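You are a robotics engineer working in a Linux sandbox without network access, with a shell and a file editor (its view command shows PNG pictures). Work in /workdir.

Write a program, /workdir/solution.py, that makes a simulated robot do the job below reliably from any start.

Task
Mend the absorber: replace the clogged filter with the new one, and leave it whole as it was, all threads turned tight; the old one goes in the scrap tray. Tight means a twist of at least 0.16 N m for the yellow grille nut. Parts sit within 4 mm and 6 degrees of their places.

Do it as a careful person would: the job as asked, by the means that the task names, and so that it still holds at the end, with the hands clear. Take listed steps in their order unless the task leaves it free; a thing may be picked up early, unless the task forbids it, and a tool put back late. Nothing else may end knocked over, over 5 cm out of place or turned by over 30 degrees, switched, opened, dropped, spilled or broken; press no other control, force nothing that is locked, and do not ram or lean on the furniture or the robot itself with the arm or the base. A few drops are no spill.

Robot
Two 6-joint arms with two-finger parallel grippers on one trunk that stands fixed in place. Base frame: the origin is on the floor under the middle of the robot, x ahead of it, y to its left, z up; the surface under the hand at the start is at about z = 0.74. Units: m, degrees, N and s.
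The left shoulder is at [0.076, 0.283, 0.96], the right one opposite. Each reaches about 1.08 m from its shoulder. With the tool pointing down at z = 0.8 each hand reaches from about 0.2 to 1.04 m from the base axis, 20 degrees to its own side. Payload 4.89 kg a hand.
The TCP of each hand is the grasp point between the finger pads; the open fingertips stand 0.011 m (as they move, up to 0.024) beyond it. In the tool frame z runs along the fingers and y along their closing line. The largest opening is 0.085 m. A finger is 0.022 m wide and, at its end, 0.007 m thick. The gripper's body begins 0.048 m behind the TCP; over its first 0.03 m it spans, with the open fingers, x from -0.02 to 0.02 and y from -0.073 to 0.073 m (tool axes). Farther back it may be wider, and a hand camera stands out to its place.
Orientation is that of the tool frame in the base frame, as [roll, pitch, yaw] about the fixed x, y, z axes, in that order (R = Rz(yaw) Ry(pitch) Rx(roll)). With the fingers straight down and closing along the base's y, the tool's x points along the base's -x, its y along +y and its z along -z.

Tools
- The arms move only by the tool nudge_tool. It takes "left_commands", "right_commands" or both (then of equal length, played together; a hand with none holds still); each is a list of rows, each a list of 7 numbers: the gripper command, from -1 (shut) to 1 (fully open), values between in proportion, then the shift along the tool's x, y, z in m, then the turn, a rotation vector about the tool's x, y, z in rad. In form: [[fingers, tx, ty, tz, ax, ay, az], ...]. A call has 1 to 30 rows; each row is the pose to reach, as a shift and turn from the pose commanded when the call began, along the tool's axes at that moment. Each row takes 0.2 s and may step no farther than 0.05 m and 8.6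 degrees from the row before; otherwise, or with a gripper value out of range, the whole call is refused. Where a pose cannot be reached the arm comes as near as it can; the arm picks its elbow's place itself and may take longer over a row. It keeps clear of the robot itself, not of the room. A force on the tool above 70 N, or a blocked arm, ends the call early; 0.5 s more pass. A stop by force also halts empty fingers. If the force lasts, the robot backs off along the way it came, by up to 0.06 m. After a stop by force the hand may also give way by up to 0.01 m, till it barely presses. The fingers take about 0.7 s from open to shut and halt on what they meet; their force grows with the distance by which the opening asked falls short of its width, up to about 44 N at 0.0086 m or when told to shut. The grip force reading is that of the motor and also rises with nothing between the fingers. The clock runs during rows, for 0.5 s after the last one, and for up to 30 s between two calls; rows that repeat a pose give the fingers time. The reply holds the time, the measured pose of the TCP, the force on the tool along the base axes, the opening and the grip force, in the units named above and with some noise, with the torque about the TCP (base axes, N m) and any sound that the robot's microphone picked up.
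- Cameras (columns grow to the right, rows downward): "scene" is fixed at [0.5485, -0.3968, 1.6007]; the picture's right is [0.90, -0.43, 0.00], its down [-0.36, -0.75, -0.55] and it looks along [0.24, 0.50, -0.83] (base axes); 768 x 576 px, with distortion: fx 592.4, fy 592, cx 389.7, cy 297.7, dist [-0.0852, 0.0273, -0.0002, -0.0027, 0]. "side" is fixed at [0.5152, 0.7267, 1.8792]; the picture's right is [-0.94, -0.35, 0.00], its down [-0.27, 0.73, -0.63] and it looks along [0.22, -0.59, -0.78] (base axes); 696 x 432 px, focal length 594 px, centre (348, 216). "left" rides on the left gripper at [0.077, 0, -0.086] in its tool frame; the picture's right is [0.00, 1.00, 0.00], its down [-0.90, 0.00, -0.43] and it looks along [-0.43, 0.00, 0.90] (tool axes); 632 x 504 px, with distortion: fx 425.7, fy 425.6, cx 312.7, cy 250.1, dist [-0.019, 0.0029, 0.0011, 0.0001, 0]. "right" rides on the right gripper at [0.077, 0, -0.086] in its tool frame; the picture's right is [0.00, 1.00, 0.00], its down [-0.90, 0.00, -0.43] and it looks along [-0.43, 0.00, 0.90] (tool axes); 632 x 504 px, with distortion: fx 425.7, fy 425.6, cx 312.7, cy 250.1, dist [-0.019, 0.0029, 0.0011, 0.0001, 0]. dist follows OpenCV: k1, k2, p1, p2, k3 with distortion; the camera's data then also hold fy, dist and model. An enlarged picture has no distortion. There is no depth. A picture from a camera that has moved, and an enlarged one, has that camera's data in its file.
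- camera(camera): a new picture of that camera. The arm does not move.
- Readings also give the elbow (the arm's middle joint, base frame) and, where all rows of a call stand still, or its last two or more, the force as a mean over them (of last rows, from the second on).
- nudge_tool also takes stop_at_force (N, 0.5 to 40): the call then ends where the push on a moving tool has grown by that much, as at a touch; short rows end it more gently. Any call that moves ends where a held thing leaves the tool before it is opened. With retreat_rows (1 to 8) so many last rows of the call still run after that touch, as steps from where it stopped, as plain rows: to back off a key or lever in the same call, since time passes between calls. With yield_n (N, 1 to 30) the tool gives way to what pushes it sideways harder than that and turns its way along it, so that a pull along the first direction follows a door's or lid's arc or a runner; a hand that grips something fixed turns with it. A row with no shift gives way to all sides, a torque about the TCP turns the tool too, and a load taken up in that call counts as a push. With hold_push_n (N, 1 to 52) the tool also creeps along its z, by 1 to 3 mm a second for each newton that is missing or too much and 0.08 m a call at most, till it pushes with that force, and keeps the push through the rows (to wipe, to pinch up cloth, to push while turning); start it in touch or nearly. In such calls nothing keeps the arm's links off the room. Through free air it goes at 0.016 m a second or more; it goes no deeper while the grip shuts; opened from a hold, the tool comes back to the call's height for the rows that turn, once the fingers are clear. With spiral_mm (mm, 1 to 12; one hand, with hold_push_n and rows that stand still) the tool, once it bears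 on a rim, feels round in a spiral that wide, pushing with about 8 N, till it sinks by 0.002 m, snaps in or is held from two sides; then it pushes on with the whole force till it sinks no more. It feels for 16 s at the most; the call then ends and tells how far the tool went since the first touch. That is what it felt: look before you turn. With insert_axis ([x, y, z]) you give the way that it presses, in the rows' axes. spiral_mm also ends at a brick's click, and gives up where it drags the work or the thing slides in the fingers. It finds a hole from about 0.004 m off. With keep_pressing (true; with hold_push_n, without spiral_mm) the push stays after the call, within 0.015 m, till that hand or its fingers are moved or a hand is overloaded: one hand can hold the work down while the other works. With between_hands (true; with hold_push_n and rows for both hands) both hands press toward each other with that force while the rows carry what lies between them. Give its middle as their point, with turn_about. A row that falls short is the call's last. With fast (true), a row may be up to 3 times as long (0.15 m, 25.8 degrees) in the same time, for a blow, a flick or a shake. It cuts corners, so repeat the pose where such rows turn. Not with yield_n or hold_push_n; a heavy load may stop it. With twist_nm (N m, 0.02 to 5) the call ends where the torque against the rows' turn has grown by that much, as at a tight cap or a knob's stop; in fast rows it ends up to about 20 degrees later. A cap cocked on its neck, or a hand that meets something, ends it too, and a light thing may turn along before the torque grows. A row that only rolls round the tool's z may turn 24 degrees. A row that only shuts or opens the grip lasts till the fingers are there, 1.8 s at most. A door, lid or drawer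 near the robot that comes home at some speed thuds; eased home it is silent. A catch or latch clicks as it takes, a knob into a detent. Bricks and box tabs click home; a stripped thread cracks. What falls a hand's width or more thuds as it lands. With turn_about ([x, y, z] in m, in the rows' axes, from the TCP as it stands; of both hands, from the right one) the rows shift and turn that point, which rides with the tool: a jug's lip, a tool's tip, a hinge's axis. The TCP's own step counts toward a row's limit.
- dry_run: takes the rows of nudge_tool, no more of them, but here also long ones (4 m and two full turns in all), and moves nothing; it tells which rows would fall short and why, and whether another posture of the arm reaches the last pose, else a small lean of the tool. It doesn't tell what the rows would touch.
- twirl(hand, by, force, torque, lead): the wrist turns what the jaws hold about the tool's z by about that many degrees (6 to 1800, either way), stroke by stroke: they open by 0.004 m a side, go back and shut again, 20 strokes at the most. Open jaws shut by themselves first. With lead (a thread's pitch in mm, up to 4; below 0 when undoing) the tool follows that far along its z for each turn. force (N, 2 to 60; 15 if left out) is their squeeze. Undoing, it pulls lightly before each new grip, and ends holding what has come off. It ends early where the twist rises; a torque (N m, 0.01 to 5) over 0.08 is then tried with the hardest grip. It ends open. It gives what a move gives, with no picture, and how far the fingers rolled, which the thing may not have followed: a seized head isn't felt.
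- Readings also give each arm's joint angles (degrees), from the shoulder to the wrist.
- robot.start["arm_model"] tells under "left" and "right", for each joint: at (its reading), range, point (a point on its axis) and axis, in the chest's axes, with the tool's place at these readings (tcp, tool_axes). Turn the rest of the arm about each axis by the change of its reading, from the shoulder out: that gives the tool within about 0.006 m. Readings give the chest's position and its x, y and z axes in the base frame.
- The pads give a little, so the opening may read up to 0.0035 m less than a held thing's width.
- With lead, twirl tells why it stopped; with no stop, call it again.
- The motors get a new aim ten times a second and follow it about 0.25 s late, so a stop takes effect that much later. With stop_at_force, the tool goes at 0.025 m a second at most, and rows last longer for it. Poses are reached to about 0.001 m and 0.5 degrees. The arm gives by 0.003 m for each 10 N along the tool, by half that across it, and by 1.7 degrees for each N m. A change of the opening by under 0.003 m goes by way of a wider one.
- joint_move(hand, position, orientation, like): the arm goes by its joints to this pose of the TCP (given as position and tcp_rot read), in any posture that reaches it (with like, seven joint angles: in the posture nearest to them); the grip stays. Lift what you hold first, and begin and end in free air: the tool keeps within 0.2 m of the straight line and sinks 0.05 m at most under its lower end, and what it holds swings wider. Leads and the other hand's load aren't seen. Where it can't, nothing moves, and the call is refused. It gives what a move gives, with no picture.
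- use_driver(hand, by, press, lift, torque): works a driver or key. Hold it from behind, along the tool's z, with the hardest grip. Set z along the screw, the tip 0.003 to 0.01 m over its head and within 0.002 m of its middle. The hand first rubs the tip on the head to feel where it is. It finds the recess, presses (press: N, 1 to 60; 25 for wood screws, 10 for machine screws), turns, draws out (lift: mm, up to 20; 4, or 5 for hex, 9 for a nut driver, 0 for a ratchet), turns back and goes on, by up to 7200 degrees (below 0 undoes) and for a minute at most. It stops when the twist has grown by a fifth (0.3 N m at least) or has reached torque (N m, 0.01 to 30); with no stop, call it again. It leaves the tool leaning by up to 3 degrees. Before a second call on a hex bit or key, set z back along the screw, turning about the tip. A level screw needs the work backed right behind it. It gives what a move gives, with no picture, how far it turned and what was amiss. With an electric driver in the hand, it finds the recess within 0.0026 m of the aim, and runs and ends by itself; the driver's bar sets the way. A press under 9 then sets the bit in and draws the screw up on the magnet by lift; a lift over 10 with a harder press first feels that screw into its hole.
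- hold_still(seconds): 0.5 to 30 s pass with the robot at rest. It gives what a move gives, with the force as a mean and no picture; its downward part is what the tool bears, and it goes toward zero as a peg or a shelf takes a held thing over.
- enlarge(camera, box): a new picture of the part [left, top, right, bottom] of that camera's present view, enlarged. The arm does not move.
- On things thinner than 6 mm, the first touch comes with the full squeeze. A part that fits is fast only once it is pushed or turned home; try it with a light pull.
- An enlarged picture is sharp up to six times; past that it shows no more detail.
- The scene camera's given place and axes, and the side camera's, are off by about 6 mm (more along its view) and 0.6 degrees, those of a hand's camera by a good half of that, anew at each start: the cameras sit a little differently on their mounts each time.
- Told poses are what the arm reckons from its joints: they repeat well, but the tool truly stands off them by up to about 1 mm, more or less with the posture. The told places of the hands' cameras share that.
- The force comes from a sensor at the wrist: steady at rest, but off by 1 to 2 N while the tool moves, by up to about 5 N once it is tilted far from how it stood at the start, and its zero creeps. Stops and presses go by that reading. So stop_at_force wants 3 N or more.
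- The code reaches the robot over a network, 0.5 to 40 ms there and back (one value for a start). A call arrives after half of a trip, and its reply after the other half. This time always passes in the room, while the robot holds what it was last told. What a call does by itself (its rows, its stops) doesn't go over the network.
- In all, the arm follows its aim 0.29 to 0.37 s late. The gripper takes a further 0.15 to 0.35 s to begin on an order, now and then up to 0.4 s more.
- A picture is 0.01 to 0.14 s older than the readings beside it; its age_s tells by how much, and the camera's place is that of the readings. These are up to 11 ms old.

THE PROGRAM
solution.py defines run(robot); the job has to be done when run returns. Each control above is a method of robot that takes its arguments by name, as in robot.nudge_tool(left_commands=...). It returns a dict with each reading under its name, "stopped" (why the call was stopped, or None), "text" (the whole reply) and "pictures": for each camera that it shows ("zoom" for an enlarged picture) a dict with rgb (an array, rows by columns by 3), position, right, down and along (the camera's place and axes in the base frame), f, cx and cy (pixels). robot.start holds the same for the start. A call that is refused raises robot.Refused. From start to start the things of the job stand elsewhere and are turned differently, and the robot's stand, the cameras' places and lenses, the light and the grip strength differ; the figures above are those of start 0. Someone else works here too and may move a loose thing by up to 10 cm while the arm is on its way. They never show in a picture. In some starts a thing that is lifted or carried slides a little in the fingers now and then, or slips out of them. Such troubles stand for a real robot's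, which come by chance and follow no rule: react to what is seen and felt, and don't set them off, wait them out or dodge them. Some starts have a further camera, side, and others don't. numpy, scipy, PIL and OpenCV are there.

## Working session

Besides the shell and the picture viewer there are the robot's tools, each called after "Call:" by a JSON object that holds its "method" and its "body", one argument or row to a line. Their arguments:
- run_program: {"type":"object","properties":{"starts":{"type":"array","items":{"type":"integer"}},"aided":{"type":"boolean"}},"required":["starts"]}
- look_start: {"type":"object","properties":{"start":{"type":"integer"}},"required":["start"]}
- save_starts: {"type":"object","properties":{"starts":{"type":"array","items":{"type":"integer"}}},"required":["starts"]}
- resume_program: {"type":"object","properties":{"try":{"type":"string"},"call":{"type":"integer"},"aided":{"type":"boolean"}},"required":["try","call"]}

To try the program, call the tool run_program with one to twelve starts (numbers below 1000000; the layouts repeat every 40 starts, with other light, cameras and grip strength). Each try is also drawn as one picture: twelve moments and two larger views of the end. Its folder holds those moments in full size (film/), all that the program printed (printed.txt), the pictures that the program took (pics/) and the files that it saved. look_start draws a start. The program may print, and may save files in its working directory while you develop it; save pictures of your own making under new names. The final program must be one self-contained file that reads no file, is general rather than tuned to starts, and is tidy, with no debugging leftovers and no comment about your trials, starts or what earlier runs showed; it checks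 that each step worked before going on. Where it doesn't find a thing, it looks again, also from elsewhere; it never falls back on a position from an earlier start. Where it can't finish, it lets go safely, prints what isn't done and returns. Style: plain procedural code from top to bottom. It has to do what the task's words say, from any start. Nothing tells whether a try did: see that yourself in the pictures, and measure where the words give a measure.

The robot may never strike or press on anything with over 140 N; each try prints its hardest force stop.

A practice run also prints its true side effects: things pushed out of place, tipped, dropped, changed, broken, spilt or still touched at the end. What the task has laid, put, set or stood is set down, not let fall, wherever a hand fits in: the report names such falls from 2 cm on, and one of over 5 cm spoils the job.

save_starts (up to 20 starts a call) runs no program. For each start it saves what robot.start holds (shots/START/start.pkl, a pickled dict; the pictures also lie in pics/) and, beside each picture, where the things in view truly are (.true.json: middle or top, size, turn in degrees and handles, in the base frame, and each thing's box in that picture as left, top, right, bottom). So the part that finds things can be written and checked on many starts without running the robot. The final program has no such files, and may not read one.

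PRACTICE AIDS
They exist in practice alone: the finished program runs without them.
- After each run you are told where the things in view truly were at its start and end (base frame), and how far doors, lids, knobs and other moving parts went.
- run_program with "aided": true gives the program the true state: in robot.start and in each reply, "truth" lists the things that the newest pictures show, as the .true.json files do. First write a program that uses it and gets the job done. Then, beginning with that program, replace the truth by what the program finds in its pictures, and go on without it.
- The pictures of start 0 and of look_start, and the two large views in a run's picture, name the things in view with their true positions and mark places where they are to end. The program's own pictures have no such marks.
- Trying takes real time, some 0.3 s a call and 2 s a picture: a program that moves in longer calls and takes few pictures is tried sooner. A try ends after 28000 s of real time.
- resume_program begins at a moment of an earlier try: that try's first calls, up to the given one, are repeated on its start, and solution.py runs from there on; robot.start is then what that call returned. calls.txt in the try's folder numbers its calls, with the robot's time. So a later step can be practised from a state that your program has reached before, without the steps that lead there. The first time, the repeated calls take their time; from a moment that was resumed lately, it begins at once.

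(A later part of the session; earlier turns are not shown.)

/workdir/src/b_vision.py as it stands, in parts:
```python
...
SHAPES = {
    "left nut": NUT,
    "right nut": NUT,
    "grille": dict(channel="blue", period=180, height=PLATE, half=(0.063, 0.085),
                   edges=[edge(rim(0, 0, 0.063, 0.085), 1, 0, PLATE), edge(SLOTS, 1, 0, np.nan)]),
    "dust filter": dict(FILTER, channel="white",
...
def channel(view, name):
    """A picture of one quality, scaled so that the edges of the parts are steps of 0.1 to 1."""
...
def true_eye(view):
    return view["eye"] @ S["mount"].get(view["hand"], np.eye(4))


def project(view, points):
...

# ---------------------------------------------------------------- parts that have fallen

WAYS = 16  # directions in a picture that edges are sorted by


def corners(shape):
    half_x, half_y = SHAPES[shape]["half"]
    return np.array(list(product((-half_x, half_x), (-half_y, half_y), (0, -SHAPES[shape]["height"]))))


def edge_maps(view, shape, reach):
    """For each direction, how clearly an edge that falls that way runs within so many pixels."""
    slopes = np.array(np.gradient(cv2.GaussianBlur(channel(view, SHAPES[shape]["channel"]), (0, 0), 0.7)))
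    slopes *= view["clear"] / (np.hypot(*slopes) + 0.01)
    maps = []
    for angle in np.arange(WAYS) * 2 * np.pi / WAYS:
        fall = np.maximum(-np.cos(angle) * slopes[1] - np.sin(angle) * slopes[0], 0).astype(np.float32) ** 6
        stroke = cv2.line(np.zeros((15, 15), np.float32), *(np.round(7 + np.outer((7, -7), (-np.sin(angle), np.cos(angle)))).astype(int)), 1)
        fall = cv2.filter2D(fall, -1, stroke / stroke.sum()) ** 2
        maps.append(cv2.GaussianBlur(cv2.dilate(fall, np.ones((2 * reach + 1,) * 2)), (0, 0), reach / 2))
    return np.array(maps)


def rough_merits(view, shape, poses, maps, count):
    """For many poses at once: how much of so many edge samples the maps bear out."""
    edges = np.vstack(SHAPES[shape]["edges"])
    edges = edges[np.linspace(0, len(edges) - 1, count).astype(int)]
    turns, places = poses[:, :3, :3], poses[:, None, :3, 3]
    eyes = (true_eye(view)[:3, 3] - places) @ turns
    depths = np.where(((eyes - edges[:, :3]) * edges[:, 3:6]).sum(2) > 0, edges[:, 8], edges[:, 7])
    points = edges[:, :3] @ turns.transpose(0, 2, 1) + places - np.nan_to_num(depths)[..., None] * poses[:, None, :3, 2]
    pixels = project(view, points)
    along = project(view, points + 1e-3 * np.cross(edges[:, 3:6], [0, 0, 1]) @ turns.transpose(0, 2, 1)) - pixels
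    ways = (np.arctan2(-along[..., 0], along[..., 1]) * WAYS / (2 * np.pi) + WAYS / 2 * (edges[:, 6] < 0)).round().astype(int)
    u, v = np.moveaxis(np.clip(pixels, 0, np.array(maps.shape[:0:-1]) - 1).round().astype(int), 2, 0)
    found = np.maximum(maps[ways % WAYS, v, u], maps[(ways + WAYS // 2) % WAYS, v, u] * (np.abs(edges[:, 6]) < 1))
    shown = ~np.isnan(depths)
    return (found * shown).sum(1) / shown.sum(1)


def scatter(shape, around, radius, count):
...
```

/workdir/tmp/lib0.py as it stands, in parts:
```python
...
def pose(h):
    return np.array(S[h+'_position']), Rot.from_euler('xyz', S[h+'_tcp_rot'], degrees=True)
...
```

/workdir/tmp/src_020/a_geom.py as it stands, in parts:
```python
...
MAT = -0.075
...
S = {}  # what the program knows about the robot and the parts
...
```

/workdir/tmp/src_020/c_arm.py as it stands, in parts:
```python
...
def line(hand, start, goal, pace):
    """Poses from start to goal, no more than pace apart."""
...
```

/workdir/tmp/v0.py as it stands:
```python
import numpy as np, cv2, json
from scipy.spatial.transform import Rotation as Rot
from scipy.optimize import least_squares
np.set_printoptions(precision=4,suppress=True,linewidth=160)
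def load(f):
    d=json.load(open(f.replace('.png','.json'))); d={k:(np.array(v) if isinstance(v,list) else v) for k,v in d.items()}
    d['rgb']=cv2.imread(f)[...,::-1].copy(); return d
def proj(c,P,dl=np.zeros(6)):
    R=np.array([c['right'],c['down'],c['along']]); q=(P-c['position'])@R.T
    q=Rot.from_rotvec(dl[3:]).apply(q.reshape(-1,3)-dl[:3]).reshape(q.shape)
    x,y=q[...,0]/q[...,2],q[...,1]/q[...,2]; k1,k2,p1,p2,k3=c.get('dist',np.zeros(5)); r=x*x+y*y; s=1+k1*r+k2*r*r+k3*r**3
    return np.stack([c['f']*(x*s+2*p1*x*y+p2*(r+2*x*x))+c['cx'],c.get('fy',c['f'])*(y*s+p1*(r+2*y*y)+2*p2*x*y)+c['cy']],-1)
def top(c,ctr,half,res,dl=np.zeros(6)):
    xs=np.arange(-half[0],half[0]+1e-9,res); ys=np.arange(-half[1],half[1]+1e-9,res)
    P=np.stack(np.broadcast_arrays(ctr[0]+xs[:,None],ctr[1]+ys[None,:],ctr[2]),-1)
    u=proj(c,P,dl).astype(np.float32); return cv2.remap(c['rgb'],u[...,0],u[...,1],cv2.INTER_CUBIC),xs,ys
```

```bash
cd /workdir; cat src/e_plan.py; cat src/dev_shim.py; cat build.sh
```

```text
# ---------------------------------------------------------------- choosing places and grips

# Where parts are best kept while they are out, relative to the housing; the mat decides if they can.
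PARKING = {"left nut": (-0.13, 0.04), "right nut": (-0.13, -0.04), "grille": (0.035, 0.28),
           "dust filter": (-0.11, 0.35), "new filter": (-0.1, 0.0), "clogged filter": (-0.1, 0.0)}
SEATS = {"left nut": (0, STUD_SPAN, PLATE + NUT_HEIGHT), "right nut": (0, -STUD_SPAN, PLATE + NUT_HEIGHT),
         "grille": (0, 0, PLATE), "dust filter": (0, 0, POCKET_FLOOR + 2 * FILTER_HEIGHT),
         "new filter": (0, 0, POCKET_FLOOR + FILTER_HEIGHT), "clogged filter": (0, 0, POCKET_FLOOR + FILTER_HEIGHT)}
CELL = 0.002
ROOM = 0.018  # how much wider than a part the fingers open to go round it


def seat(name):
    """Where a part sits in the whole absorber."""
    return S["parts"]["housing"] @ frame(*SEATS[name])


def footprint(points, name, pose, margin):
    return (np.abs(carry(inv(pose), points)[..., :2]) < np.add(SHAPES[name]["half"], margin)).all(-1)


def map_mat(views):
    """Note which cells of the surface round the housing look like bare mat."""
    x, y = np.meshgrid(np.arange(-0.3, 0.3, CELL), np.arange(-0.5, 0.5, CELL), indexing="ij")
    S["cells"] = carry(S["parts"]["housing"], np.stack([x, y, 0 * x + MAT], -1))
    S["bare"] = np.zeros(x.shape, bool)
    for view in views:
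        pixels = project(view, S["cells"])
        bare = sample(view["clear"], pixels, cv2.BORDER_CONSTANT) > 0.99
        near = bare & (np.abs(x) < 0.16) & (np.abs(y) < 0.4)
        for quality, tolerance in (("blue", 0.1), ("black", 0.5)):
            values = sample(channel(view, quality), pixels)
            bare &= np.abs(values - np.median(values[near])) < tolerance
        S["bare"] |= bare
    for name in ("tray", "new filter"):
        S["bare"] |= footprint(S["cells"], name, S["parts"][name], 0.008)


def free_spots(name):
    """The poses in which a part can lie on the mat with room round it."""
    free = S["bare"].copy()
    for other, pose in S["parts"].items():
        if other != name:
            free &= ~footprint(S["cells"], other, pose, 0.002)
    x, y = np.meshgrid(*[np.arange(-65, 66) * CELL] * 2, indexing="ij")
    spots = []
    for yaw in np.arange(0, 180, 30) + yaw_of(S["parts"]["housing"]):
        outline = footprint(np.stack([x, y, 0 * x], -1), name, frame(yaw=yaw - yaw_of(S["parts"]["housing"])),
                            0.02 if "nut" in name else 0.009)
        misses = cv2.filter2D((~free).astype(np.float32), -1, outline.astype(np.float32))
        for cell in S["cells"][::6, ::6][misses[::6, ::6] < 0.5]:
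            spots += [frame(*cell[:2], S["level"] + MAT + SHAPES[name]["height"], yaw + flip) for flip in (0, 180)]
    return np.array(spots).reshape(-1, 4, 4)


def destinations(name, place):
    """The poses that a part may take at a place, and what each costs."""
    if place == "mat":
        poses = free_spots(name)
        above = frame(z=0.06) @ poses
        poses = poses[np.maximum(posture("left", above)[1], posture("right", above)[1]) > 0.01]
        if name != "clogged filter":
            poses = poses[posture(fitter(name), frame(z=0.06) @ poses)[1] > 0.005]
        wish = carry(S["parts"]["housing"], (*PARKING[name], 0))
        costs = 20 * np.linalg.norm(poses[:, :2, 3] - wish[:2], axis=1)
    elif place == "tray":
        floor = raised(S["parts"]["tray"], TRAY_FLOOR - MAT + FILTER_HEIGHT - SHAPES["tray"]["height"])
        poses, costs = np.array([floor @ frame(yaw=yaw) for yaw in (0, 90, 180, 270)]), np.zeros(4)
    elif "nut" in name:
        poses, costs = np.array([seat(name) @ frame(yaw=yaw) for yaw in range(0, 360, 30)]), np.zeros(12)
    else:
        poses, costs = np.array([seat(name), seat(name) @ frame(yaw=180)]), np.array([0, 2.0])
    return poses, costs + (1 - poses[:, :3, 0] @ S["parts"][name][:3, 0]) * (0.1 if "nut" in name else 1)


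def fitter(name):
    """The hand that fits a part: the left one, unless the right one reaches its seat better."""
    spare = {hand: posture(hand, raised(seat(name), 0.03))[1] for hand in SIDE}
    return "left" if spare["left"] > min(0.006, spare["right"]) else "right"


def grips(name):
    """The ways to hold a part: the hand's pose on it, the width between the fingers, and a cost."""
    if "nut" in name:
        lines = [(frame(yaw=yaw), 0.028, 0.013, (0,), 0) for yaw in range(0, 180, 30)]
    elif name == "grille":
        lines = [(frame(z=HANDLE_HEIGHT, yaw=90), 0.0128, 0.013, (0, -0.012, 0.012), 0)]
    else:
        lines = [(frame(), 0.012, 0.0095, (0, -0.015, 0.015, -0.03, 0.03), 0)]
        lines += [(frame(yaw=yaw) @ frame(y=0.0535), 0.003, 0.0095, (-0.03, 0.03), 6) for yaw in (0, 90, 180, 270)]
    ways = []
    for middle, width, depth, offsets, cost in lines:
        for flip, offset, lean in product((0, 180), offsets, range(-35, 36, 5)):
            tips = middle @ frame(yaw=flip) @ frame(x=offset, z=0.011 * abs(np.sin(np.radians(lean))) - depth)
            ways.append(dict(pose=tips @ motion(turn=(0, lean, 0)) @ frame(z=fingertip(width)), width=width,
                             lean=abs(lean), cost=cost + 50 * abs(offset) + 0.15 * abs(lean)))
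    return ways


def hand_corners(width):
    """Corners of the fingers, the gripper, its camera and the wrist, in the hand's frame."""
    half = (width + ROOM) / 2
    pairs = [(0.011, half + 0.008, -0.023), (0.016, half + 0.03, 0.015), (0.02, 0.073, 0.048), (0.02, 0.03, 0.048),
             (0.045, 0.045, 0.1), (0.06, 0.06, 0.17)]
    corners = [(a * x, b * y, z) for x, y, z in pairs for a in (-1, 1) for b in (-1, 1)]
    return np.array(corners + [(x, y, z) for x, z in ((-0.06, 0.06), (-0.1, 0.07)) for y in (-0.025, 0, 0.025)])


def feasible(hand, poses, name, width):
    """Which of these poses the hand reaches, with room to lift, and without meeting another thing."""
    heading, spare = posture(hand, frame(z=0.005 if "nut" in name else 0.035) @ poses)
    rolls = wrap(np.degrees(np.arctan2(-poses[:, 0, 1], poses[:, 1, 1])) - heading)
    good = (spare > 0.001) & (np.abs(rolls) < ROLL_LIMIT)
    corners = np.einsum("nij,kj->nki", poses[good, :3, :3], hand_corners(width)) + poses[good, None, :3, 3]
    hit = np.zeros(corners.shape[:2], bool)
    for other, pose in S["parts"].items():
        if other != name:
            local = carry(inv(pose), corners)
            inside = np.abs(local[..., :2]).max(-1) < SHAPES[other].get("hollow", 0)
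            hit |= footprint(corners, other, pose, 0.004) & ~inside & (local[..., 2] < 0.0015)
    good[good] = ~hit.any(1)
    return good, 0.2 * (rolls / 90) ** 2 + 150 * np.maximum(0.008 - spare, 0)


def plan(name, place):
    """The easiest way to take a part from where it lies to a place: hand, grip and pose, or None."""
    poses, costs = destinations(name, place)
    lean_limit = 35 if place != "housing" else 0 if "nut" in name else 15
    best, least = None, np.inf
    for grip in sorted(grips(name), key=lambda grip: grip["cost"]):
        for hand in SIDE:
            if grip["lean"] > lean_limit or not len(poses) or grip["cost"] + costs.min() >= least:
                continue
            good, strain = feasible(hand, (S["parts"][name] @ grip["pose"])[None], name, grip["width"])
            if good[0]:
                good, strains = feasible(hand, poses @ grip["pose"], name, grip["width"])
                total = np.where(good, grip["cost"] + strain[0] + strains + costs + 0.5 * (hand == "right"), np.inf)
                if total.min() < least:
                    best, least = (hand, grip, poses[total.argmin()]), total.min()
    return best


# ================================================================ dev shim
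import pickle as _pk, time as _time, traceback as _tb
np.set_printoptions(precision=4, suppress=True, linewidth=200)
_LOG = open('log.txt', 'w')
_N = [0]
_TR = {}
def log(*a): print(*a, file=_LOG, flush=True)
def P(T):
    if T is None: return 'None'
    l, y = lean_and_yaw(T); return '[%.4f %.4f %.4f] yaw %.1f lean %.1f %.1f' % (*T[:3, 3], y, *l[:2])
_order = order
_TN = {'grille': 'blue grille', 'dust filter': 'white dust filter', 'left nut': 'yellow grille nut', 'right nut': 'yellow grille nut', 'tray': 'scrap tray', 'housing': 'absorber housing'}
def truth_of(name):
    return [t for t in _TR.get('now', []) if t['name'] == _TN.get(name, name)]
def tstr(name):
    return ' '.join('T%s yaw %s tilt %s' % (t.get('centre', t.get('top')), t.get('yaw'), t.get('tilt')) for t in truth_of(name))
def order(control, **kw):
    r = _order(control, **kw); _N[0] += 1
    if 'truth' in r: _TR['now'] = r['truth']
    if control == 'nudge_tool':
        h = 'left' if 'left_commands' in kw else 'right'; rows = kw[h + '_commands']
        log('   %d t%.0f %s n%d %s F%s Tz%s w%.4f q6 %.0f %s %s' % (_N[0], r['time_s'], h[0], len(rows), P(hand_pose(h)), r.get(h + '_mean force', r[h + '_ft_force']), r[h + '_torque'][2], r[h + '_grip_width'], r[h + '_joint angles'][6], {k: v for k, v in kw.items() if 'commands' not in k and k != 'turn_about'} or '', ('STOP ' + r['stopped'].replace('the force on the tool changed by as much as was asked', 'touch').replace('; the commanded pose is now the measured one', '')[:110]) if r['stopped'] else ''))
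        for l in r['text'].split('\n'):
            if not l.startswith(('left_', 'right_', 'chest', 'time_s', 'stopped')) and 'joints allow' not in l and l.strip(): log('      |', l[:200])
    return r
_picture = picture
_VIEWS = []
def picture(hand):
    v = _picture(hand); v['n'] = _N[0]
    log('   %d picture %s' % (_N[0], hand))
    _VIEWS.append(dict(n=_N[0], hand=hand, opening=opening(hand), mount=dict(S['mount']), level=S['level'], truth=_TR.get('now'), held=dict(S['held']), parts={k: p.copy() for k, p in S['parts'].items()}, pose=hand_pose(hand)))
    return v
_recognise = recognise
def recognise(view, name, around, radius, *a, **k):
    t = _time.time(); p = _recognise(view, name, around, radius, *a, **k)
    log('  recognise', name, 'r', radius, P(p), '' if p is None else np.round(agreement(view, name, p), 2), tstr(name), '%.1fs' % (_time.time() - t))
    return p
def _wrap(name, show=lambda r: r):
    f = globals()[name]
    def g(*a, **k):
        log('>', name, *[P(x) if isinstance(x, np.ndarray) and x.shape == (4, 4) else x for x in a if isinstance(x, (str, float, int, np.ndarray))])
        try: r = f(*a, **k)
        except Trouble as e:
            log('!', name, e); raise
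        if r is not None: log('<', name, P(r) if isinstance(r, np.ndarray) and r.shape == (4, 4) else show(r))
        return r
    globals()[name] = g
for _n in ('solve_mount', 'touch_handle', 'locate', 'pick', 'put', 'bring', 'unscrew', 'screw_on', 'in_hand', 'find_stud', 'tighten', 'set_aside', 'start_thread', 'let_go', 'in_place'):
    if _n in globals(): _wrap(_n)
_in_hand = in_hand
def in_hand(hand, view):
    name = S['held'][hand]['name']; at = view['at']
    for t in truth_of(name):
        c = carry(inv(at), t['centre'])
        if np.linalg.norm(c) < 0.06: log('  true in hand', name, c, 'yaw', t.get('yaw'), 'tilt', t.get('tilt'), 'nominal', P(S['held'][hand]['pose']))
    log('  nominal', P(S['held'][hand]['pose']))
    r = _in_hand(hand, view)
    log('  agreement', np.round(agreement(view, name, at @ r), 2))
    return r
_SNAPS = {}
_carry_once = carry_once
def carry_once(name, place):
    _SNAPS[_N[0]] = _pk.dumps(dict(S={k: v for k, v in S.items() if k not in ('robot', 'readings', 'cells')}, step=(name, place)))
    log('snapshot', _N[0], name, place)
    return _carry_once(name, place)
RESUME = None
def _resume(robot):
    import base64, zlib
    d = _pk.loads(zlib.decompress(base64.b64decode(RESUME[1])))
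    _N[0] = RESUME[0]
    S.clear(); S.update(d['S']); S.update(robot=robot, readings=dict(robot.start))
    if 'bare' in S:
        x, y = np.meshgrid(np.arange(-0.3, 0.3, CELL), np.arange(-0.5, 0.5, CELL), indexing="ij")
        S["cells"] = carry(S["parts"]["housing"], np.stack([x, y, 0 * x + MAT], -1))
    if 'probe' in globals(): return probe(robot)
    globals()['begin'] = lambda r: None
    globals()['survey'] = lambda: None
    del STEPS[:STEPS.index(tuple(d['step']))]
    _run(robot)
_plan = plan
def plan(name, place):
    r = _plan(name, place)
    log('  plan', name, place, None if r is None else (r[0], P(r[1]['pose']), r[1]['width'], P(r[2])))
    return r
_solve = solve_mount
def solve_mount(hand, views, give):
    g = _solve(hand, views, give)
    log('  residuals', [round(float(np.abs(misfit(v, g, match_edges(v, 'grille', g, 2.5))).mean()), 2) for v in views], [round(float(agreement(v, 'grille', g)[0]), 2) for v in views])
    return g
_run = run
def run(robot):
    t = _time.time()
    try: _resume(robot) if RESUME else _run(robot)
    except Exception: log(_tb.format_exc()); raise
    finally:
        _pk.dump(dict(views=_VIEWS, mount=S.get('mount'), eye2=S.get('eye in hand'), level=S.get('level'), parts=S.get('parts'), bare=S.get('bare'), snaps=_SNAPS), open('state.pkl', 'wb'))
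        log('real', _time.time() - t, 'calls', _N[0])
#!/bin/sh
cd /workdir
if [ "$1" = final ]; then cat src/[a-f]_*.py > solution.py; else cat src/[a-f]_*.py src/dev_shim.py > solution.py; fi
python -m pyflakes solution.py 2>/dev/null | head; python -c "import ast;ast.parse(open('/workdir/solution.py').read())"; wc -l solution.py
```

```bash
cd /workdir; cat src/f_hands.py
```

```text
# ---------------------------------------------------------------- picking up and setting down

HELD = (30, 30, 10, 15, 15, 30)  # how far a part's pose in the fingers may give
ASIDE = [(0, 0), (0.0015, 0), (-0.0015, 0), (0, 0.0015), (0, -0.0015)]  # successive aims at a tight fit


def pick(name, hand, grip):
    """Look once more from close by, grip the part and lift it."""
    S["fingers"][hand] = grip["width"] + ROOM
    travel(hand, within_reach(hand, raised(S["parts"][name] @ grip["pose"], 0.06)))
    view = picture(hand)
    pose = fit([view], name, S["parts"][name], FLAT, (12, 7, 4, 2.5))
    if merit(view, name, pose) < 0.45:
        raise Trouble(f"the {name} is no longer where it was seen")
    goal = remember(name, pose) @ grip["pose"]
    move(hand, raised(goal, 0.025))
    if feel(hand, goal, 5, 0.003) and hand_pose(hand)[2, 3] > goal[2, 3] + 0.003:
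        raise Trouble(f"the fingers met something on their way to the {name}")
    set_fingers(hand, 0)
    if not gripping(hand, grip["width"]):
        raise Trouble(f"the fingers shut to {opening(hand):.4f} m, which is not the {name}")
    lift(name, hand, grip)


def lift(name, hand, grip):
    stuck = feel(hand, within_reach(hand, raised(hand_pose(hand), 0.025), 0.001), 12, 0.005)
    if stuck or not gripping(hand, grip["width"]):
        raise Trouble(f"the {name} did not come up with the fingers")
    S["held"][hand] = dict(name=name, width=grip["width"], pose=inv(grip["pose"]))


def in_hand(hand, view):
    """The pose of the held part in the hand, as the picture shows it."""
    held = S["held"][hand]
    name, at = held["name"], view["at"]
    best, best_share = None, 0.5
    for turn, shift in product((0,) if "nut" in name else (0, 8, -8, 16, -16), (0, 0.004, -0.004, 0.008, -0.008)):
        guess = at @ motion((shift, 0, 0), (0, turn, 0)) @ held["pose"]
        pose = fit([view], name, guess, FLAT if "nut" in name else HELD, (12, 8, 5, 4, 2.5))
        share, in_view = agreement(view, name, pose)
        if share > best_share and in_view > 0.15:
            best, best_share = pose, share
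        if best_share > 0.8:
            break
    if best is None:
        raise Trouble(f"the picture does not show how the {name} lies in the fingers")
    held["pose"] = inv(at) @ best
    return held["pose"]


def land(hand, goal, slack):
    """Lower what is held till it rests, giving way to the side; gives its height over the goal."""
    free = press(hand)
    stuck = 0
    while stuck < 3:
        before = hand_pose(hand)[2, 3]
        touched = feel(hand, raised(goal, -0.005))
        at = hand_pose(hand)
        if not touched or at[2, 3] < goal[2, 3] + slack:
            break
        stuck += 1 if at[2, 3] > before - 0.001 else 0.25
        push = (press(hand, 0.001) - free)[:2]
        goal = frame(*at[:2, 3] - goal[:2, 3] + np.clip(0.0003 * push, -0.001, 0.001)) @ goal
    return hand_pose(hand)[2, 3] - goal[2, 3]


def release(hand, width):
    """Open the fingers a little and draw them up."""
    held = S["held"].pop(hand, None)
    if held:
        pose = hand_pose(hand) @ held["pose"]
        S["parts"][held["name"]] = frame(*pose[:2, 3], S["level"] + MAT + SHAPES[held["name"]]["height"], yaw_of(pose))
    set_fingers(hand, width + ROOM)
    move(hand, within_reach(hand, raised(hand_pose(hand), 0.03), 0.001), 0.01)


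def put(hand, target, place):
    """Set the held part down in a pose; lets go, and tells so, only when it is felt to rest there."""
    held = S["held"][hand]
    name = held["name"]
    rim_height = {"mat": MAT + 0.005, "tray": MAT + 0.022, "housing": STUD_TOP if name == "grille" else 0.002}[place]
    clear = S["level"] + rim_height + SHAPES[name]["height"] + 0.008 - target[2, 3]
    travel(hand, within_reach(hand, raised(target @ inv(held["pose"]), clear + 0.02)))
    for aim in ASIDE if place == "housing" else ASIDE[:1]:
        goal = frame(*aim) @ target @ inv(in_hand(hand, picture(hand)))
        if place == "housing":
            feel(hand, within_reach(hand, raised(goal, clear), 0.0005), 6, 0.005)
            rests = abs(land(hand, goal, 0.002)) < 0.003
        else:
            feel(hand, raised(goal, -0.008), 4, 0.003)
            rests = abs(hand_pose(hand)[2, 3] - goal[2, 3]) < (0.003 if place == "tray" else 0.006)
        if rests:
            release(hand, held["width"])
            S["parts"][name] = target
            return True
        move(hand, within_reach(hand, raised(goal, clear + 0.02)), 0.005)
    return False


def set_aside(hand):
    """Set the held part down on a free spot of the mat."""
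    held = S["held"][hand]
    for _ in range(4):
        spots, costs = destinations(held["name"], "mat")
        good, strains = feasible(hand, spots @ inv(held["pose"]), held["name"], held["width"])
        if not good.any():
            break
        spot = spots[np.where(good, costs + strains, np.inf).argmin()]
        if put(hand, spot, "mat"):
            return
        S["bare"] &= ~footprint(S["cells"], held["name"], spot, 0)
    raise Trouble(f"there is no room on the mat for the {held['name']}")


def let_go(hand):
    """After a trouble: set down what a hand still holds, and draw the hand up."""
    held = S["held"].get(hand)
    try:
        if held and gripping(hand, held["width"]):
            set_aside(hand)
    except Trouble:
        if hand in S["held"] and gripping(hand, held["width"]):
            at = hand_pose(hand)
            follow(hand, line(hand, at, raised(at, S["level"] - HOUSING_ABOVE_TABLE - at[2, 3]), 0.003), stop_at_force=4)
    if hand in S["held"] or hand_pose(hand)[2, 3] < S["level"] + CRUISE - 0.01:
        release(hand, min(opening(hand), OPEN - ROOM))


# ---------------------------------------------------------------- the nuts

NUT_GRIP = dict(pose=frame(z=fingertip(0.028) - 0.013), width=0.028)
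THREAD = 0.0055  # how far a nut travels between the start of the thread and its seat
STROKE = 2 * ROLL_LIMIT


def on_stud(name):
    return "nut" in name and gap(S["parts"][name], seat(name)) < 0.005


def over_nut(hand, nut, turn, axis=(0, 0)):
    """The upright hand's pose on a nut, with the last joint turned so far and the nut's axis at (x, y)."""
    pose = frame(*nut[:3, 3]) @ NUT_GRIP["pose"]
    return pose @ frame(yaw=posture(hand, pose)[0] + turn) @ frame(-axis[0], -axis[1])


def regrip(hand, nut, turn):
    """Open round a nut, roll to the start of a stroke and shut again; gives the twist read when open."""
    goal = over_nut(hand, nut, turn)
    if opening(hand) < NUT_GRIP["width"] + 0.005:
        set_fingers(hand, NUT_GRIP["width"] + 0.014)
    back = wrist_yaw(hand, hand_pose(hand)) - wrist_yaw(hand, goal)
    if abs(back) > 5:
        roll(hand, back, carry(inv(hand_pose(hand)), nut[:3, 3]))
    move(hand, goal)
    zero = S["readings"][hand + "_torque"][2]
    set_fingers(hand, 0)
    if not gripping(hand, NUT_GRIP["width"]):
        raise Trouble(f"the fingers shut to {opening(hand):.4f} m, which is not the nut")
    return zero


def on_thread(hand, weight):
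    """Pull lightly at the gripped nut: does it hold the hand back?"""
    for _ in range(3):
        before = hand_pose(hand)[2, 3]
        pull = weight - press(hand, -0.0015)[2]
        if hand_pose(hand)[2, 3] < before + 0.0006 and pull > 2:
            press(hand, 0.001)
            return True
    return False


def unscrew(name, hand):
    """Turn a nut off its stud, stroke by stroke, and lift it."""
    start = over_nut(hand, S["parts"][name], -ROLL_LIMIT)
    S["fingers"][hand] = NUT_GRIP["width"] + ROOM
    travel(hand, within_reach(hand, raised(start, 0.022), 0.0005))
    weight = press(hand)[2]
    if feel(hand, start, 5, 0.003):
        raise Trouble(f"the fingers met something on their way to the {name}")
    for _ in range(12):
        regrip(hand, S["parts"][name], -ROLL_LIMIT)
        stopped = roll(hand, -STROKE)
        if stopped:
            raise Trouble(f"undoing the {name} was stopped: {stopped}")
        S["parts"][name] = raised(S["parts"][name], PITCH * STROKE / 360)
        if S["parts"][name][2, 3] > seat(name)[2, 3] + THREAD - 0.001 and not on_thread(hand, weight):
            return lift(name, hand, NUT_GRIP)
    raise Trouble(f"the {name} does not come off")


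def find_stud(name, view):
    """The seat of a nut, corrected by where the picture shows the tip of its stud."""
    tip = raised(seat(name), STUD_TOP - PLATE - NUT_HEIGHT)
    for guess in search(view, "stud", tip, 0.005, count=2):
        pose = fit([view], "stud", guess, FLAT, (4, 2.5))
        if merit(view, "stud", pose) > 0.7:
            return frame(*pose[:2, 3], seat(name)[2, 3])
    return seat(name)


def start_thread(name, hand):
    """Set the held nut on its stud and turn it till it is felt to have caught; gives the nut's seat."""
    for aim in ASIDE:
        travel(hand, within_reach(hand, raised(over_nut(hand, seat(name), ROLL_LIMIT), 0.035)))
        view = picture(hand)
        axis, home = in_hand(hand, view)[:2, 3], find_stud(name, view)
        if np.linalg.norm(axis) > 0.002:
            raise Trouble(f"the {name} has slid in the fingers")
        goal = frame(*aim) @ over_nut(hand, raised(home, THREAD), ROLL_LIMIT, axis)
        move(hand, within_reach(hand, raised(goal, 0.008), 0.0005), 0.01)
        weight = press(hand)[2]
        if abs(land(hand, goal, 0.001)) < 0.004:
            press(hand, 0.0015)
            roll(hand, STROKE, axis, twist_nm=0.1)
            if on_thread(hand, weight):
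                S["held"].pop(hand)
                S["parts"][name] = raised(home, THREAD - PITCH * STROKE / 360)
                return home
    raise Trouble(f"the {name} does not catch on its thread")


def tighten(hand, zero):
    """Turn the gripped nut on in small steps; tells whether the twist has reached TIGHT."""
    twists = [0, 0]
    while min(twists[-2:]) < TIGHT:
        pose = hand_pose(hand)
        at_limit = wrist_yaw(hand, pose) - posture(hand, pose)[0] < -ROLL_LIMIT - 12
        if at_limit or (len(twists) > 14 and np.mean(twists[-3:]) < 0.08):
            return False
        roll(hand, 2 if twists[-1] > TIGHT - 0.05 else 5)
        twists.append(S["readings"][hand + "_torque"][2] - zero)
    return True


def screw_on(name, hand):
    """Run the held nut down its stud and tighten it."""
    home = start_thread(name, hand)
    angle, snug = STROKE, False
    for _ in range(12):
        S["parts"][name] = raised(home, max(THREAD - PITCH * angle / 360, 0))
        zero = regrip(hand, raised(S["parts"][name], 0.0005), ROLL_LIMIT)
        before = wrist_yaw(hand, hand_pose(hand))
        press(hand, 0.0005)
        snug = snug or bool(roll(hand, STROKE, twist_nm=0.1))
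        tight = snug and tighten(hand, zero)
        angle += before - wrist_yaw(hand, hand_pose(hand))
        if tight:
            release(hand, NUT_GRIP["width"])
            if PITCH * angle / 360 < THREAD - 0.002:
                raise Trouble(f"the {name} jammed after {angle / 360:.1f} turns")
            S["parts"][name] = home
            return
        snug = snug and S["readings"][hand + "_torque"][2] - zero > 0.08
    raise Trouble(f"the {name} does not get tight")


# ---------------------------------------------------------------- the job

STEPS = [("left nut", "mat"), ("right nut", "mat"), ("grille", "mat"), ("dust filter", "mat"),
         ("clogged filter", "tray"), ("new filter", "housing"), ("dust filter", "housing"),
         ("grille", "housing"), ("right nut", "housing"), ("left nut", "housing")]


def in_place(name, place):
    """Look whether a part that was just set down lies where it belongs."""
    meant = S["parts"][name]
    if place == "tray":
        meant = frame(*locate("tray")[:2, 3], meant[2, 3])
    pose = locate(name)
    return gap(pose, meant) < (0.02 if place == "tray" else 0.004) and abs(pose[2, 3] - meant[2, 3]) < 0.003


def carry_once(name, place):
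    """Take a part to a place, or to a spot on the way if no one grip serves; tells if it got there."""
    if place == "tray":
        locate("tray")
    locate(name, fitter(name) if on_stud(name) else None)
    if on_stud(name):
        unscrew(name, fitter(name))
        set_aside(fitter(name))
        return place == "mat"
    way, stop = plan(name, place), place
    if way is None:
        way, stop = plan(name, "mat"), "mat"
    if way is None:
        raise Trouble(f"neither hand can grip the {name} where it lies")
    hand, grip, target = way
    if stop == "housing" and "nut" not in name:
        target = inv(S["parts"]["housing"]) @ target
        target = locate("housing", hand, yaw_of(S["parts"]["housing"] @ target @ grip["pose"])) @ target
    pick(name, hand, grip)
    if stop == "mat":
        set_aside(hand)
        return place == "mat"
    if "nut" in name:
        screw_on(name, hand)
    elif not put(hand, target, stop):
        raise Trouble(f"the {name} does not come to rest in the {place}")
    return in_place(name, place)


def bring(name, place):
    """Get a part to a place, beginning anew from where it lies whenever something goes wrong."""
    reason = "it did not stay where it was set"
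    for _ in range(8):
        try:
            if carry_once(name, place):
                return
        except (Trouble, S["robot"].Refused) as trouble:
            reason = trouble
            print(f"Starting over with the {name}: {trouble}.")
            for hand in SIDE:
                let_go(hand)
    raise Trouble(reason)


def survey():
    """Find the absorber, the tray, the new filter and the free room on the mat."""
    find_absorber()
    housing = S["parts"]["housing"]
    for name in ("left nut", "right nut", "dust filter", "clogged filter"):
        S["parts"][name] = seat(name)
    views = [look(hand, housing @ frame(-0.06, 0.22 * SIDE[hand], MAT), 0.33) for hand in ("left", "right")]
    for name in ("tray", "new filter"):
        S["parts"][name] = raised(housing, MAT + SHAPES[name]["height"])
        for view in views[::-1]:
            guess = recognise(view, name, S["parts"][name], 0.45, least=0.45)
            if guess is not None:
                S["parts"][name] = guess
                break
        locate(name)
    map_mat(views)


def begin(robot):
    start = robot.start
    S.clear()
    S.update(robot=robot, readings=dict(start), mount={}, parts={}, held={}, level=TABLE + HOUSING_ABOVE_TABLE)
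    S["chance"] = np.random.default_rng(0)
    S["fingers"] = {hand: OPEN for hand in SIDE}
    S["shoulder"] = {hand: np.add(start["chest position"], start["arm_model"][hand]["point"][0]) for hand in SIDE}
    S["eye in hand"] = {hand: inv(hand_pose(hand)) @ eye_of(start["pictures"][hand]) for hand in SIDE}


def run(robot):
    begin(robot)
    steps = list(STEPS)
    try:
        survey()
        while steps:
            bring(*steps[0])
            steps.pop(0)
        print("The filter is changed, the absorber is whole and both nuts are tight.")
    except (Trouble, robot.Refused) as trouble:
        print(f"Stopped: {trouble}.")
        print("Not done: " + ", ".join(f"{name} to the {place}" for name, place in steps) + ".")
    for hand in SIDE:
        let_go(hand)
        rest(hand)
```

```bash
cd /workdir; cat tmp/q1.py; cat tmp/vt.py; cat tmp/res.py; cat tmp/dig.py; cat tmp/f.sh; ls runs
```

```text
exec(open('tmp/vt.py').read())
ims=[]
for run,n,name,around in (('020_start11',157,'grille',frame(.895,.42,.76)),('020_start11',164,'grille',frame(.895,.42,.76)),('020_start20',187,'clogged filter',frame(.90,.16,.76)),('020_start21',220,'new filter',frame(.90,.16,.76)),('020_start21',346,'dust filter',frame(.86,.41,.76)),('020_start20',187,'new filter',frame(.95,.1,.76))):
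    use(run); v=V(n); t=time.time()
    c=search_fallen(v,name,around,0.16); t1=time.time()-t
    r=[fit([v],name,p,LOOSE) for p in c]; m=[merit(v,name,p) for p in r]
    print(run,n,name,'%.1fs'%t1,np.round(m,2),P(r[np.argmax(m)]),[(t['centre'],t['tilt']) for t in v['info']['truth'] if name in t['name'] and 'nut' not in t['name']],flush=True)
    ims.append(draw(v,[(name,r[np.argmax(m)])]))
sheet(ims,3)
import sys,json,time,glob,pickle; sys.path.insert(0,'tmp')
import v0
for _f in sorted(glob.glob('src/[a-f]_*.py')): exec(open(_f).read())
np.set_printoptions(precision=4,suppress=True,linewidth=170)
RUN={}
def use(run):
    d=pickle.load(open(glob.glob('runs/%s/state.pkl'%run)[0] if not run.startswith('runs') else run+'/state.pkl','rb')); RUN.clear(); RUN.update(d); RUN['dir']=glob.glob('runs/%s'%run)[0]
    S.update(chance=np.random.default_rng(0),mount=d['mount'],level=d['level'],parts={},held={}); S['eye in hand']=d['eye2'] if 'eye2' in d else {h:DOWN@e for h,e in d['eye'].items()}; S['shoulder']={'left':np.array([0.06,0.42,0.96]),'right':np.array([0.06,-0.42,0.96])}
    RUN['by']={v['n']:v for v in d['views']}
    return sorted(RUN['by'])
def V(n):
    i=RUN['by'][n]; fs=sorted([f for f in glob.glob(RUN['dir']+'/pics/*.png') if not f.split('/')[-1].startswith('000')],key=lambda f:int(f.split('/')[-1].split('_')[0])); f=fs[sorted(RUN['by']).index(n)]
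    v=make_view(v0.load(f),i['hand'],i['pose'],i['opening']); v['info']=i; return v
def draw(v,items=(),z=1,crop=None):
    im=v['rgb'].copy(); im[v['clear']<0.5]=(im[v['clear']<0.5]*0.8+[0,30,0]).astype(np.uint8)
    im=cv2.resize(im,None,fx=z,fy=z,interpolation=cv2.INTER_CUBIC)
    for shape,pose in items:
        if pose is None: continue
        m=match_edges(v,shape,pose,3); good=(m[3]>0.2)&(np.abs(misfit(v,pose,m))<1.3*m[3])
        if len(good)==0: continue
        for p,g in zip(project(v,carry(pose,m[0])),good): cv2.circle(im,tuple(((p+.5)*z*16-8).round().astype(int)),20,(0,255,0) if g else (255,0,255),-1,cv2.LINE_AA,4)
    if crop:
        c=(project(v,items[0][1][:3,3])*z).astype(int); a,b=crop*z,int(crop*z*504/632); im=np.pad(im,((b,b),(a,a),(0,0)))[c[1]:c[1]+2*b,c[0]:c[0]+2*a]
    return im
def sheet(ims,cols,out='tmp/m.jpg',w=632):
    ims=[cv2.resize(a,(w,int(w*504/632)),interpolation=cv2.INTER_AREA) for a in ims]
    while len(ims)%cols: ims.append(0*ims[0])
    cv2.imwrite(out,np.vstack([np.hstack(ims[i:i+cols]) for i in range(0,len(ims),cols)])[...,::-1])
def P(T):
    if T is None: return 'None'
    l,y=lean_and_yaw(T); return '[%.4f %.4f %.4f] yaw %.2f lean %.2f %.2f'%(*T[:3,3],y,*l[:2])
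# usage: res.py RUN CALL [probe.py]  -> appends the snapshot to a dev build
import sys,pickle,base64,zlib,subprocess
run,call=sys.argv[1],int(sys.argv[2])
d=pickle.load(open('/workdir/runs/%s/state.pkl'%run,'rb'))
if 'snaps' in d and d['snaps']: b=d['snaps'][max(k for k in d['snaps'] if k<=call)]
else:
    import numpy as np
    v=[v for v in d['views'] if v['n']<=call][-1]
    b=pickle.dumps(dict(S={'mount':d['mount'],'eye in tool':d['eye'],'level':d['level'],'parts':v['parts'],'held':v['held'],'fingers':{'left':0.085,'right':0.085},'shoulder':{'left':np.array([0.06,0.42,0.96]),'right':np.array([0.06,-0.42,0.96])}},step=None))
subprocess.run(['/workdir/build.sh'])
with open('/workdir/solution.py','a') as f:
    f.write('RESUME = (%d, %r)\n'%(call,base64.b64encode(zlib.compress(b)).decode()))
    if len(sys.argv)>3: f.write(open(sys.argv[3]).read())
import sys,re,glob
for d in sorted(sum([glob.glob('runs/'+a) for a in sys.argv[1:]],[]),key=lambda d:(d[:8],int(d.split('start')[1]))):
    L=open(d+'/log.txt').read().split('\n'); out=[]; cur=None; n=0; prev=''
    for i,l in enumerate(L):
        m=re.match(r'   (\d+) ',l)
        if m: n=int(m.group(1))
        if l.startswith('snapshot'):
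            if cur: cur[1]=n-cur[1]
            w=l.split(); cur=[' '.join(w[2:]).replace(' filter','').replace('housing','H').replace('left ','L').replace('right ','R'),n,'@%d'%n]; out.append(cur)
        if not cur: 
            if l.startswith('!'): print('   ',l[:150])
            continue
        if l.startswith('  plan'):
            m=re.search(r"\('(\w)\w+', '\[(\S+) (\S+) \S+ yaw (\S+) lean (\S+) (\S+)', (\S+),",l)
            cur.append('noplan' if not m else m.group(1)+('wall' if m.group(7)=='0.003' else '')+('/%d'%round((float(m.group(5))**2+float(m.group(6))**2)**.5) if abs(float(m.group(5)))+abs(float(m.group(6)))>1 else ''))
        if l.startswith('  true in hand'): nom=[float(x) for x in re.search(r'nominal \[(.*?)\]',l).group(1).split()]
        if l.startswith('  nominal'): nom=[float(x) for x in re.search(r'nominal \[(.*?)\]',l).group(1).split()]
        if l.startswith('< in_hand'):
            p=[float(x) for x in re.search(r'\[(.*?)\]',l).group(1).split()]
            cur.append('(%.1f,%.1f,%.1f|%s)'%(*[1e3*(a-b) for a,b in zip(p,nom)],L[i+1].split('[')[1].split()[0]))
        if l.startswith('  recognise'):
            m=re.search(r'lean \S+ \S+ \[(\S+)',l)
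            if not m: cur.append('NONE')
            elif float(m.group(1))<0.8: cur.append('low%s:%s'%(l.split()[1],m.group(1)))
        if l.startswith('< tighten True'): cur.append('T'+re.search(r'Tz(\S+)',L[i-1]).group(1))
        if l.startswith('< tighten False'): cur.append('Tx')
        if l.startswith('!') and l.split(' ',2)[2]!=prev: cur.append('!!%d '%n+l[2:90]); prev=l.split(' ',2)[2]
        if l.startswith('< in_place False'): cur.append('!!notinplace')
        if 'STOP' in l and 'touch' not in l and 'twist' not in l: cur.append('stop%d:'%n+l.split('STOP')[1][20:70])
        if 'Traceback' in l: cur.append('CRASH')
    if cur: cur[1]=n-cur[1]
    print(d[5:],' ; '.join('%s %s n%d %s'%(c[0],c[2],c[1],' '.join(c[3:])) for c in out))
#!/bin/sh
# f.sh RUN FROM TO : compact log between call numbers
awk -v a=$2 -v b=$3 '/^   [0-9]+ /{n=$1} n>=a && n<=b' runs/$1/log.txt | grep -v '^> \|^< loc\|^  nominal' | sed -e "s/{'stop_at_force': \([0-9]*\)}/f\1/" -e 's/STOP stopped in row \([0-9]*\) ([a-z ]*): /STOP r\1 /' -e 's/; the commanded.*//' -e 's/ q6 [-0-9]*//' -e 's/ nominal .*//' | cut -c1-165
003_start4
004_start0
005_start0
006_start0
007_start0
008_start0
009_start0
010_start0
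011_start0
012_start0
013_start0
014_start0
015_start0
015_start21
015_start29
015_start31
016_start0
017_start0
017_start1
017_start2
018_start1
019_start0
019_start1
019_start17
019_start29
019_start3
019_start4
020_start10
020_start11
020_start17
020_start2
020_start20
020_start21
020_start22
020_start25
020_start31
020_start32
020_start36
020_start7
```

```bash
cd /workdir; grep -h -B1 "^! .*slipped\|did not come up" runs/01[6-9]*/log.txt runs/020*/log.txt | grep -v '^--' | cut -c1-220 | head -30; grep -c slipped runs/020*/printed.txt; cat runs/020_start2/printed.txt runs/020_start21/printed.txt | cut -c1-150
```

```text
   151 t332 l n17 [0.8956 0.4247 0.8983] yaw 89.9 lean -0.2 0.2 F[-0.1, -0.2, -0.3] Tz0.0 w0.0000 q6 80  STOP stopped in row 11 (left hand): the held thing left the tool
! put the grille has slipped out of the fingers
! set_aside the grille has slipped out of the fingers
   244 t536 l n6 [0.8547 0.3497 0.8060] yaw -89.7 lean 0.2 -0.1 F[-0.3, -0.5, -0.8] Tz0.0 w0.0000 q6 -94 {'stop_at_force': 12} 
! pick the grille did not come up with the fingers
   179 t385 l n18 [0.9036 0.1582 0.8973] yaw 0.9 lean -0.0 0.2 F[0.3, -0.1, -0.4] Tz0.01 w0.0000 q6 9  STOP stopped in row 7 (left hand): the held thing left the tool
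! put the clogged filter has slipped out of the fingers
   212 t456 l n14 [0.9138 0.2293 0.8998] yaw -0.0 lean 0.1 0.1 F[0.8, -0.1, 0.0] Tz-0.01 w0.0000 q6 4  STOP stopped in row 13 (left hand): the held thing left the tool
! put the new filter has slipped out of the fingers
      | heard: thud
! put the dust filter has slipped out of the fingers
runs/020_start10/printed.txt:0
runs/020_start11/printed.txt:1
runs/020_start17/printed.txt:0
runs/020_start2/printed.txt:0
runs/020_start20/printed.txt:1
runs/020_start21/printed.txt:2
runs/020_start22/printed.txt:0
runs/020_start25/printed.txt:0
runs/020_start31/printed.txt:0
runs/020_start32/printed.txt:0
runs/020_start36/printed.txt:0
runs/020_start7/printed.txt:0
Starting over with the grille: the grille did not come up with the fingers.
Starting over with the right nut: the fingers shut to 0.0000 m, which is not the right nut.
Starting over with the left nut: the left nut has slid in the fingers.
The filter is changed, the absorber is whole and both nuts are tight.
Starting over with the new filter: the new filter has slipped out of the fingers.
Starting over with the new filter: the new filter does not come to rest in the housing.
Starting over with the new filter: the fingers shut to 0.0029 m, which is not the new filter.
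Starting over with the dust filter: the dust filter has slipped out of the fingers.
The filter is changed, the absorber is whole and both nuts are tight.
```

```bash
cd /workdir; python - <<'E'
import re
s=open('src/b_vision.py').read()
i=s.index('\n\n# ---------------------------------------------------------------- parts that have fallen')
s=s[:i].rstrip('\n')+'''


# ---------------------------------------------------------------- parts that have fallen

WAYS = 16  # directions in a picture that edges are sorted by


def corners(shape):
    half_x, half_y = SHAPES[shape]["half"]
    return np.array(list(product((-half_x, half_x), (-half_y, half_y), (0, -SHAPES[shape]["height"]))))


def lowest(shape, poses):
    """The height of a part's lowest corner, for one pose or many."""
    return poses[..., 2, 3] + (poses[..., 2, :3] @ corners(shape).T).min(-1)


def edge_maps(view, shape, reach):
    """For each direction, how clearly an edge that falls that way runs within so many pixels."""
    slopes = np.array(np.gradient(cv2.GaussianBlur(channel(view, SHAPES[shape]["channel"]), (0, 0), 0.7)))
    slopes *= view["clear"] / (np.hypot(*slopes) + 0.01)
    maps = []
    for angle in np.arange(WAYS) * 2 * np.pi / WAYS:
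        fall = np.maximum(-np.cos(angle) * slopes[1] - np.sin(angle) * slopes[0], 0).astype(np.float32) ** 6
        ends = np.round(7 + np.outer((7, -7), (-np.sin(angle), np.cos(angle)))).astype(int)
        stroke = cv2.line(np.zeros((15, 15), np.float32), *ends, 1)
        fall = cv2.filter2D(fall, -1, stroke / stroke.sum()) ** 2
        maps.append(cv2.GaussianBlur(cv2.dilate(fall, np.ones((2 * reach + 1,) * 2)), (0, 0), reach / 2))
    return np.array(maps)


def rough_merits(view, shape, poses, maps, count):
    """For many poses at once: how much of so many edge samples the maps bear out."""
    edges = np.vstack(SHAPES[shape]["edges"])
    edges = edges[np.linspace(0, len(edges) - 1, count).astype(int)]
    turns, places = poses[:, :3, :3].transpose(0, 2, 1), poses[:, None, :3, 3]
    eyes = (true_eye(view)[:3, 3] - places) @ poses[:, :3, :3]
    depths = np.where(((eyes - edges[:, :3]) * edges[:, 3:6]).sum(2) > 0, edges[:, 8], edges[:, 7])
    points = edges[:, :3] @ turns + places - np.nan_to_num(depths)[..., None] * poses[:, None, :3, 2]
    pixels = project(view, points)
    along = project(view, points + 1e-3 * np.cross(edges[:, 3:6], [0, 0, 1]) @ turns) - pixels
    ways = np.arctan2(-along[..., 0], along[..., 1]) / np.pi + (edges[:, 6] < 0)
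    ways = (ways * WAYS / 2).round().astype(int)
    u, v = np.moveaxis(np.clip(pixels, 0, np.array(maps.shape[:0:-1]) - 1).round().astype(int), 2, 0)
    found = np.maximum(maps[ways % WAYS, v, u], maps[(ways + WAYS // 2) % WAYS, v, u] * (np.abs(edges[:, 6]) < 1))
    shown = ~np.isnan(depths)
    faces_camera = eyes[:, 0, 2] > 0.5 * np.linalg.norm(eyes[:, 0], axis=1)
    can_rest = np.abs(lowest(shape, poses) - S["level"] - MAT / 2) < 0.02 - MAT / 2
    return (found * shown).sum(1) / shown.sum(1) * faces_camera * can_rest


def scatter(shape, around, radius, count):
    """Random poses, level or leaning, in which a part may have come to rest within a radius of a pose."""
    chance = S["chance"]
    angles = chance.uniform(0, (360, 70, 360), (count, 3))
    angles[:, 1] *= chance.random(count) < 0.85
    poses = np.tile(np.eye(4), (count, 1, 1))
    poses[:, :3, :3] = Rotation.from_euler("zxz", angles, degrees=True).as_matrix()
    poses[:, :2, 3] = around[:2, 3] + chance.uniform(-radius, radius, (count, 2))
    poses[:, 2, 3] = S["level"] + MAT * np.minimum(chance.uniform(-0.1, 2, count), 1) - lowest(shape, poses)
    return poses


def shaken(view, poses, size):
    """The poses, each moved at random by about so many mm and degrees, and most along the line of sight."""
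    steps = S["chance"].normal(0, size, (len(poses), 7))
    sight = poses[:, :3, 3] - true_eye(view)[:3, 3]
    moved = poses.copy()
    moved[:, :3, :3] @= Rotation.from_rotvec(steps[:, :3] * (1.5, 1.5, 0.8), degrees=True).as_matrix()
    moved[:, :3, 3] += 0.0008 * steps[:, 3:6] + 0.01 * steps[:, 6:] * sight
    return moved


def search_fallen(view, shape, around, radius):
    """The likeliest poses of a part, level or leaning: the best of many random ones, improved step by step."""
    maps = edge_maps(view, shape, 6)
    poses = []
    for _ in range(20):
        some = scatter(shape, around, radius, 20000)
        poses.append(some[rough_merits(view, shape, some, maps, 40).argsort()[-100:]])
    poses = np.vstack(poses)
    for reach, keep in ((5, 400), (3, 80), (1, 6)):
        maps = edge_maps(view, shape, reach)
        merits = rough_merits(view, shape, poses, maps, 90)
        for _ in range(60000 // max(len(poses), 300)):
            moved = shaken(view, poses, S["chance"].uniform(0.15, 0.6) * (reach + 1))
            new = rough_merits(view, shape, moved, maps, 90)
            poses[new > merits], merits = moved[new > merits], np.maximum(merits, new)
        poses = poses[merits.argsort()[::-1][:keep]]
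    return list(poses)
'''
open('src/b_vision.py','w').write(s)
E
python -c "import numpy; print(numpy.__version__)"; python tmp/q1.py
```

```text
2.3.5
020_start11 157 grille 6.0s [0.94 0.94 0.94 0.94 0.94 0.94] [0.8853 0.3208 0.8170] yaw 179.94 lean -47.73 0.30 [([0.885, 0.326, 0.822], 48)]
020_start11 164 grille 5.8s [0.48 0.52 0.49 0.48 0.49 0.48] [0.9156 0.3342 0.7780] yaw -78.63 lean -37.42 8.66 [([0.885, 0.326, 0.822], 48)]
020_start20 187 clogged filter 5.9s [0.47 0.53 0.54 0.49 0.53 0.51] [0.9177 0.2161 0.8380] yaw 2.03 lean 2.22 3.20 [([0.92, 0.22, 0.799], 0)]
020_start21 220 new filter 5.8s [0.85 0.85 0.85 0.85 0.85 0.85] [0.9118 0.2319 0.8450] yaw -176.73 lean -0.67 -0.43 [([0.911, 0.232, 0.836], 0)]
020_start21 346 dust filter 6.0s [1. 1. 1. 1. 1. 1.] [0.8370 0.4807 0.7726] yaw -2.20 lean 0.33 -1.99 [([0.838, 0.481, 0.763], 2)]
020_start20 187 new filter 5.7s [0 0 0 0 0 0] [0.9177 0.2161 0.8379] yaw 1.99 lean 2.19 3.15 [([1.005, 0.025, 0.761], 0)]
```

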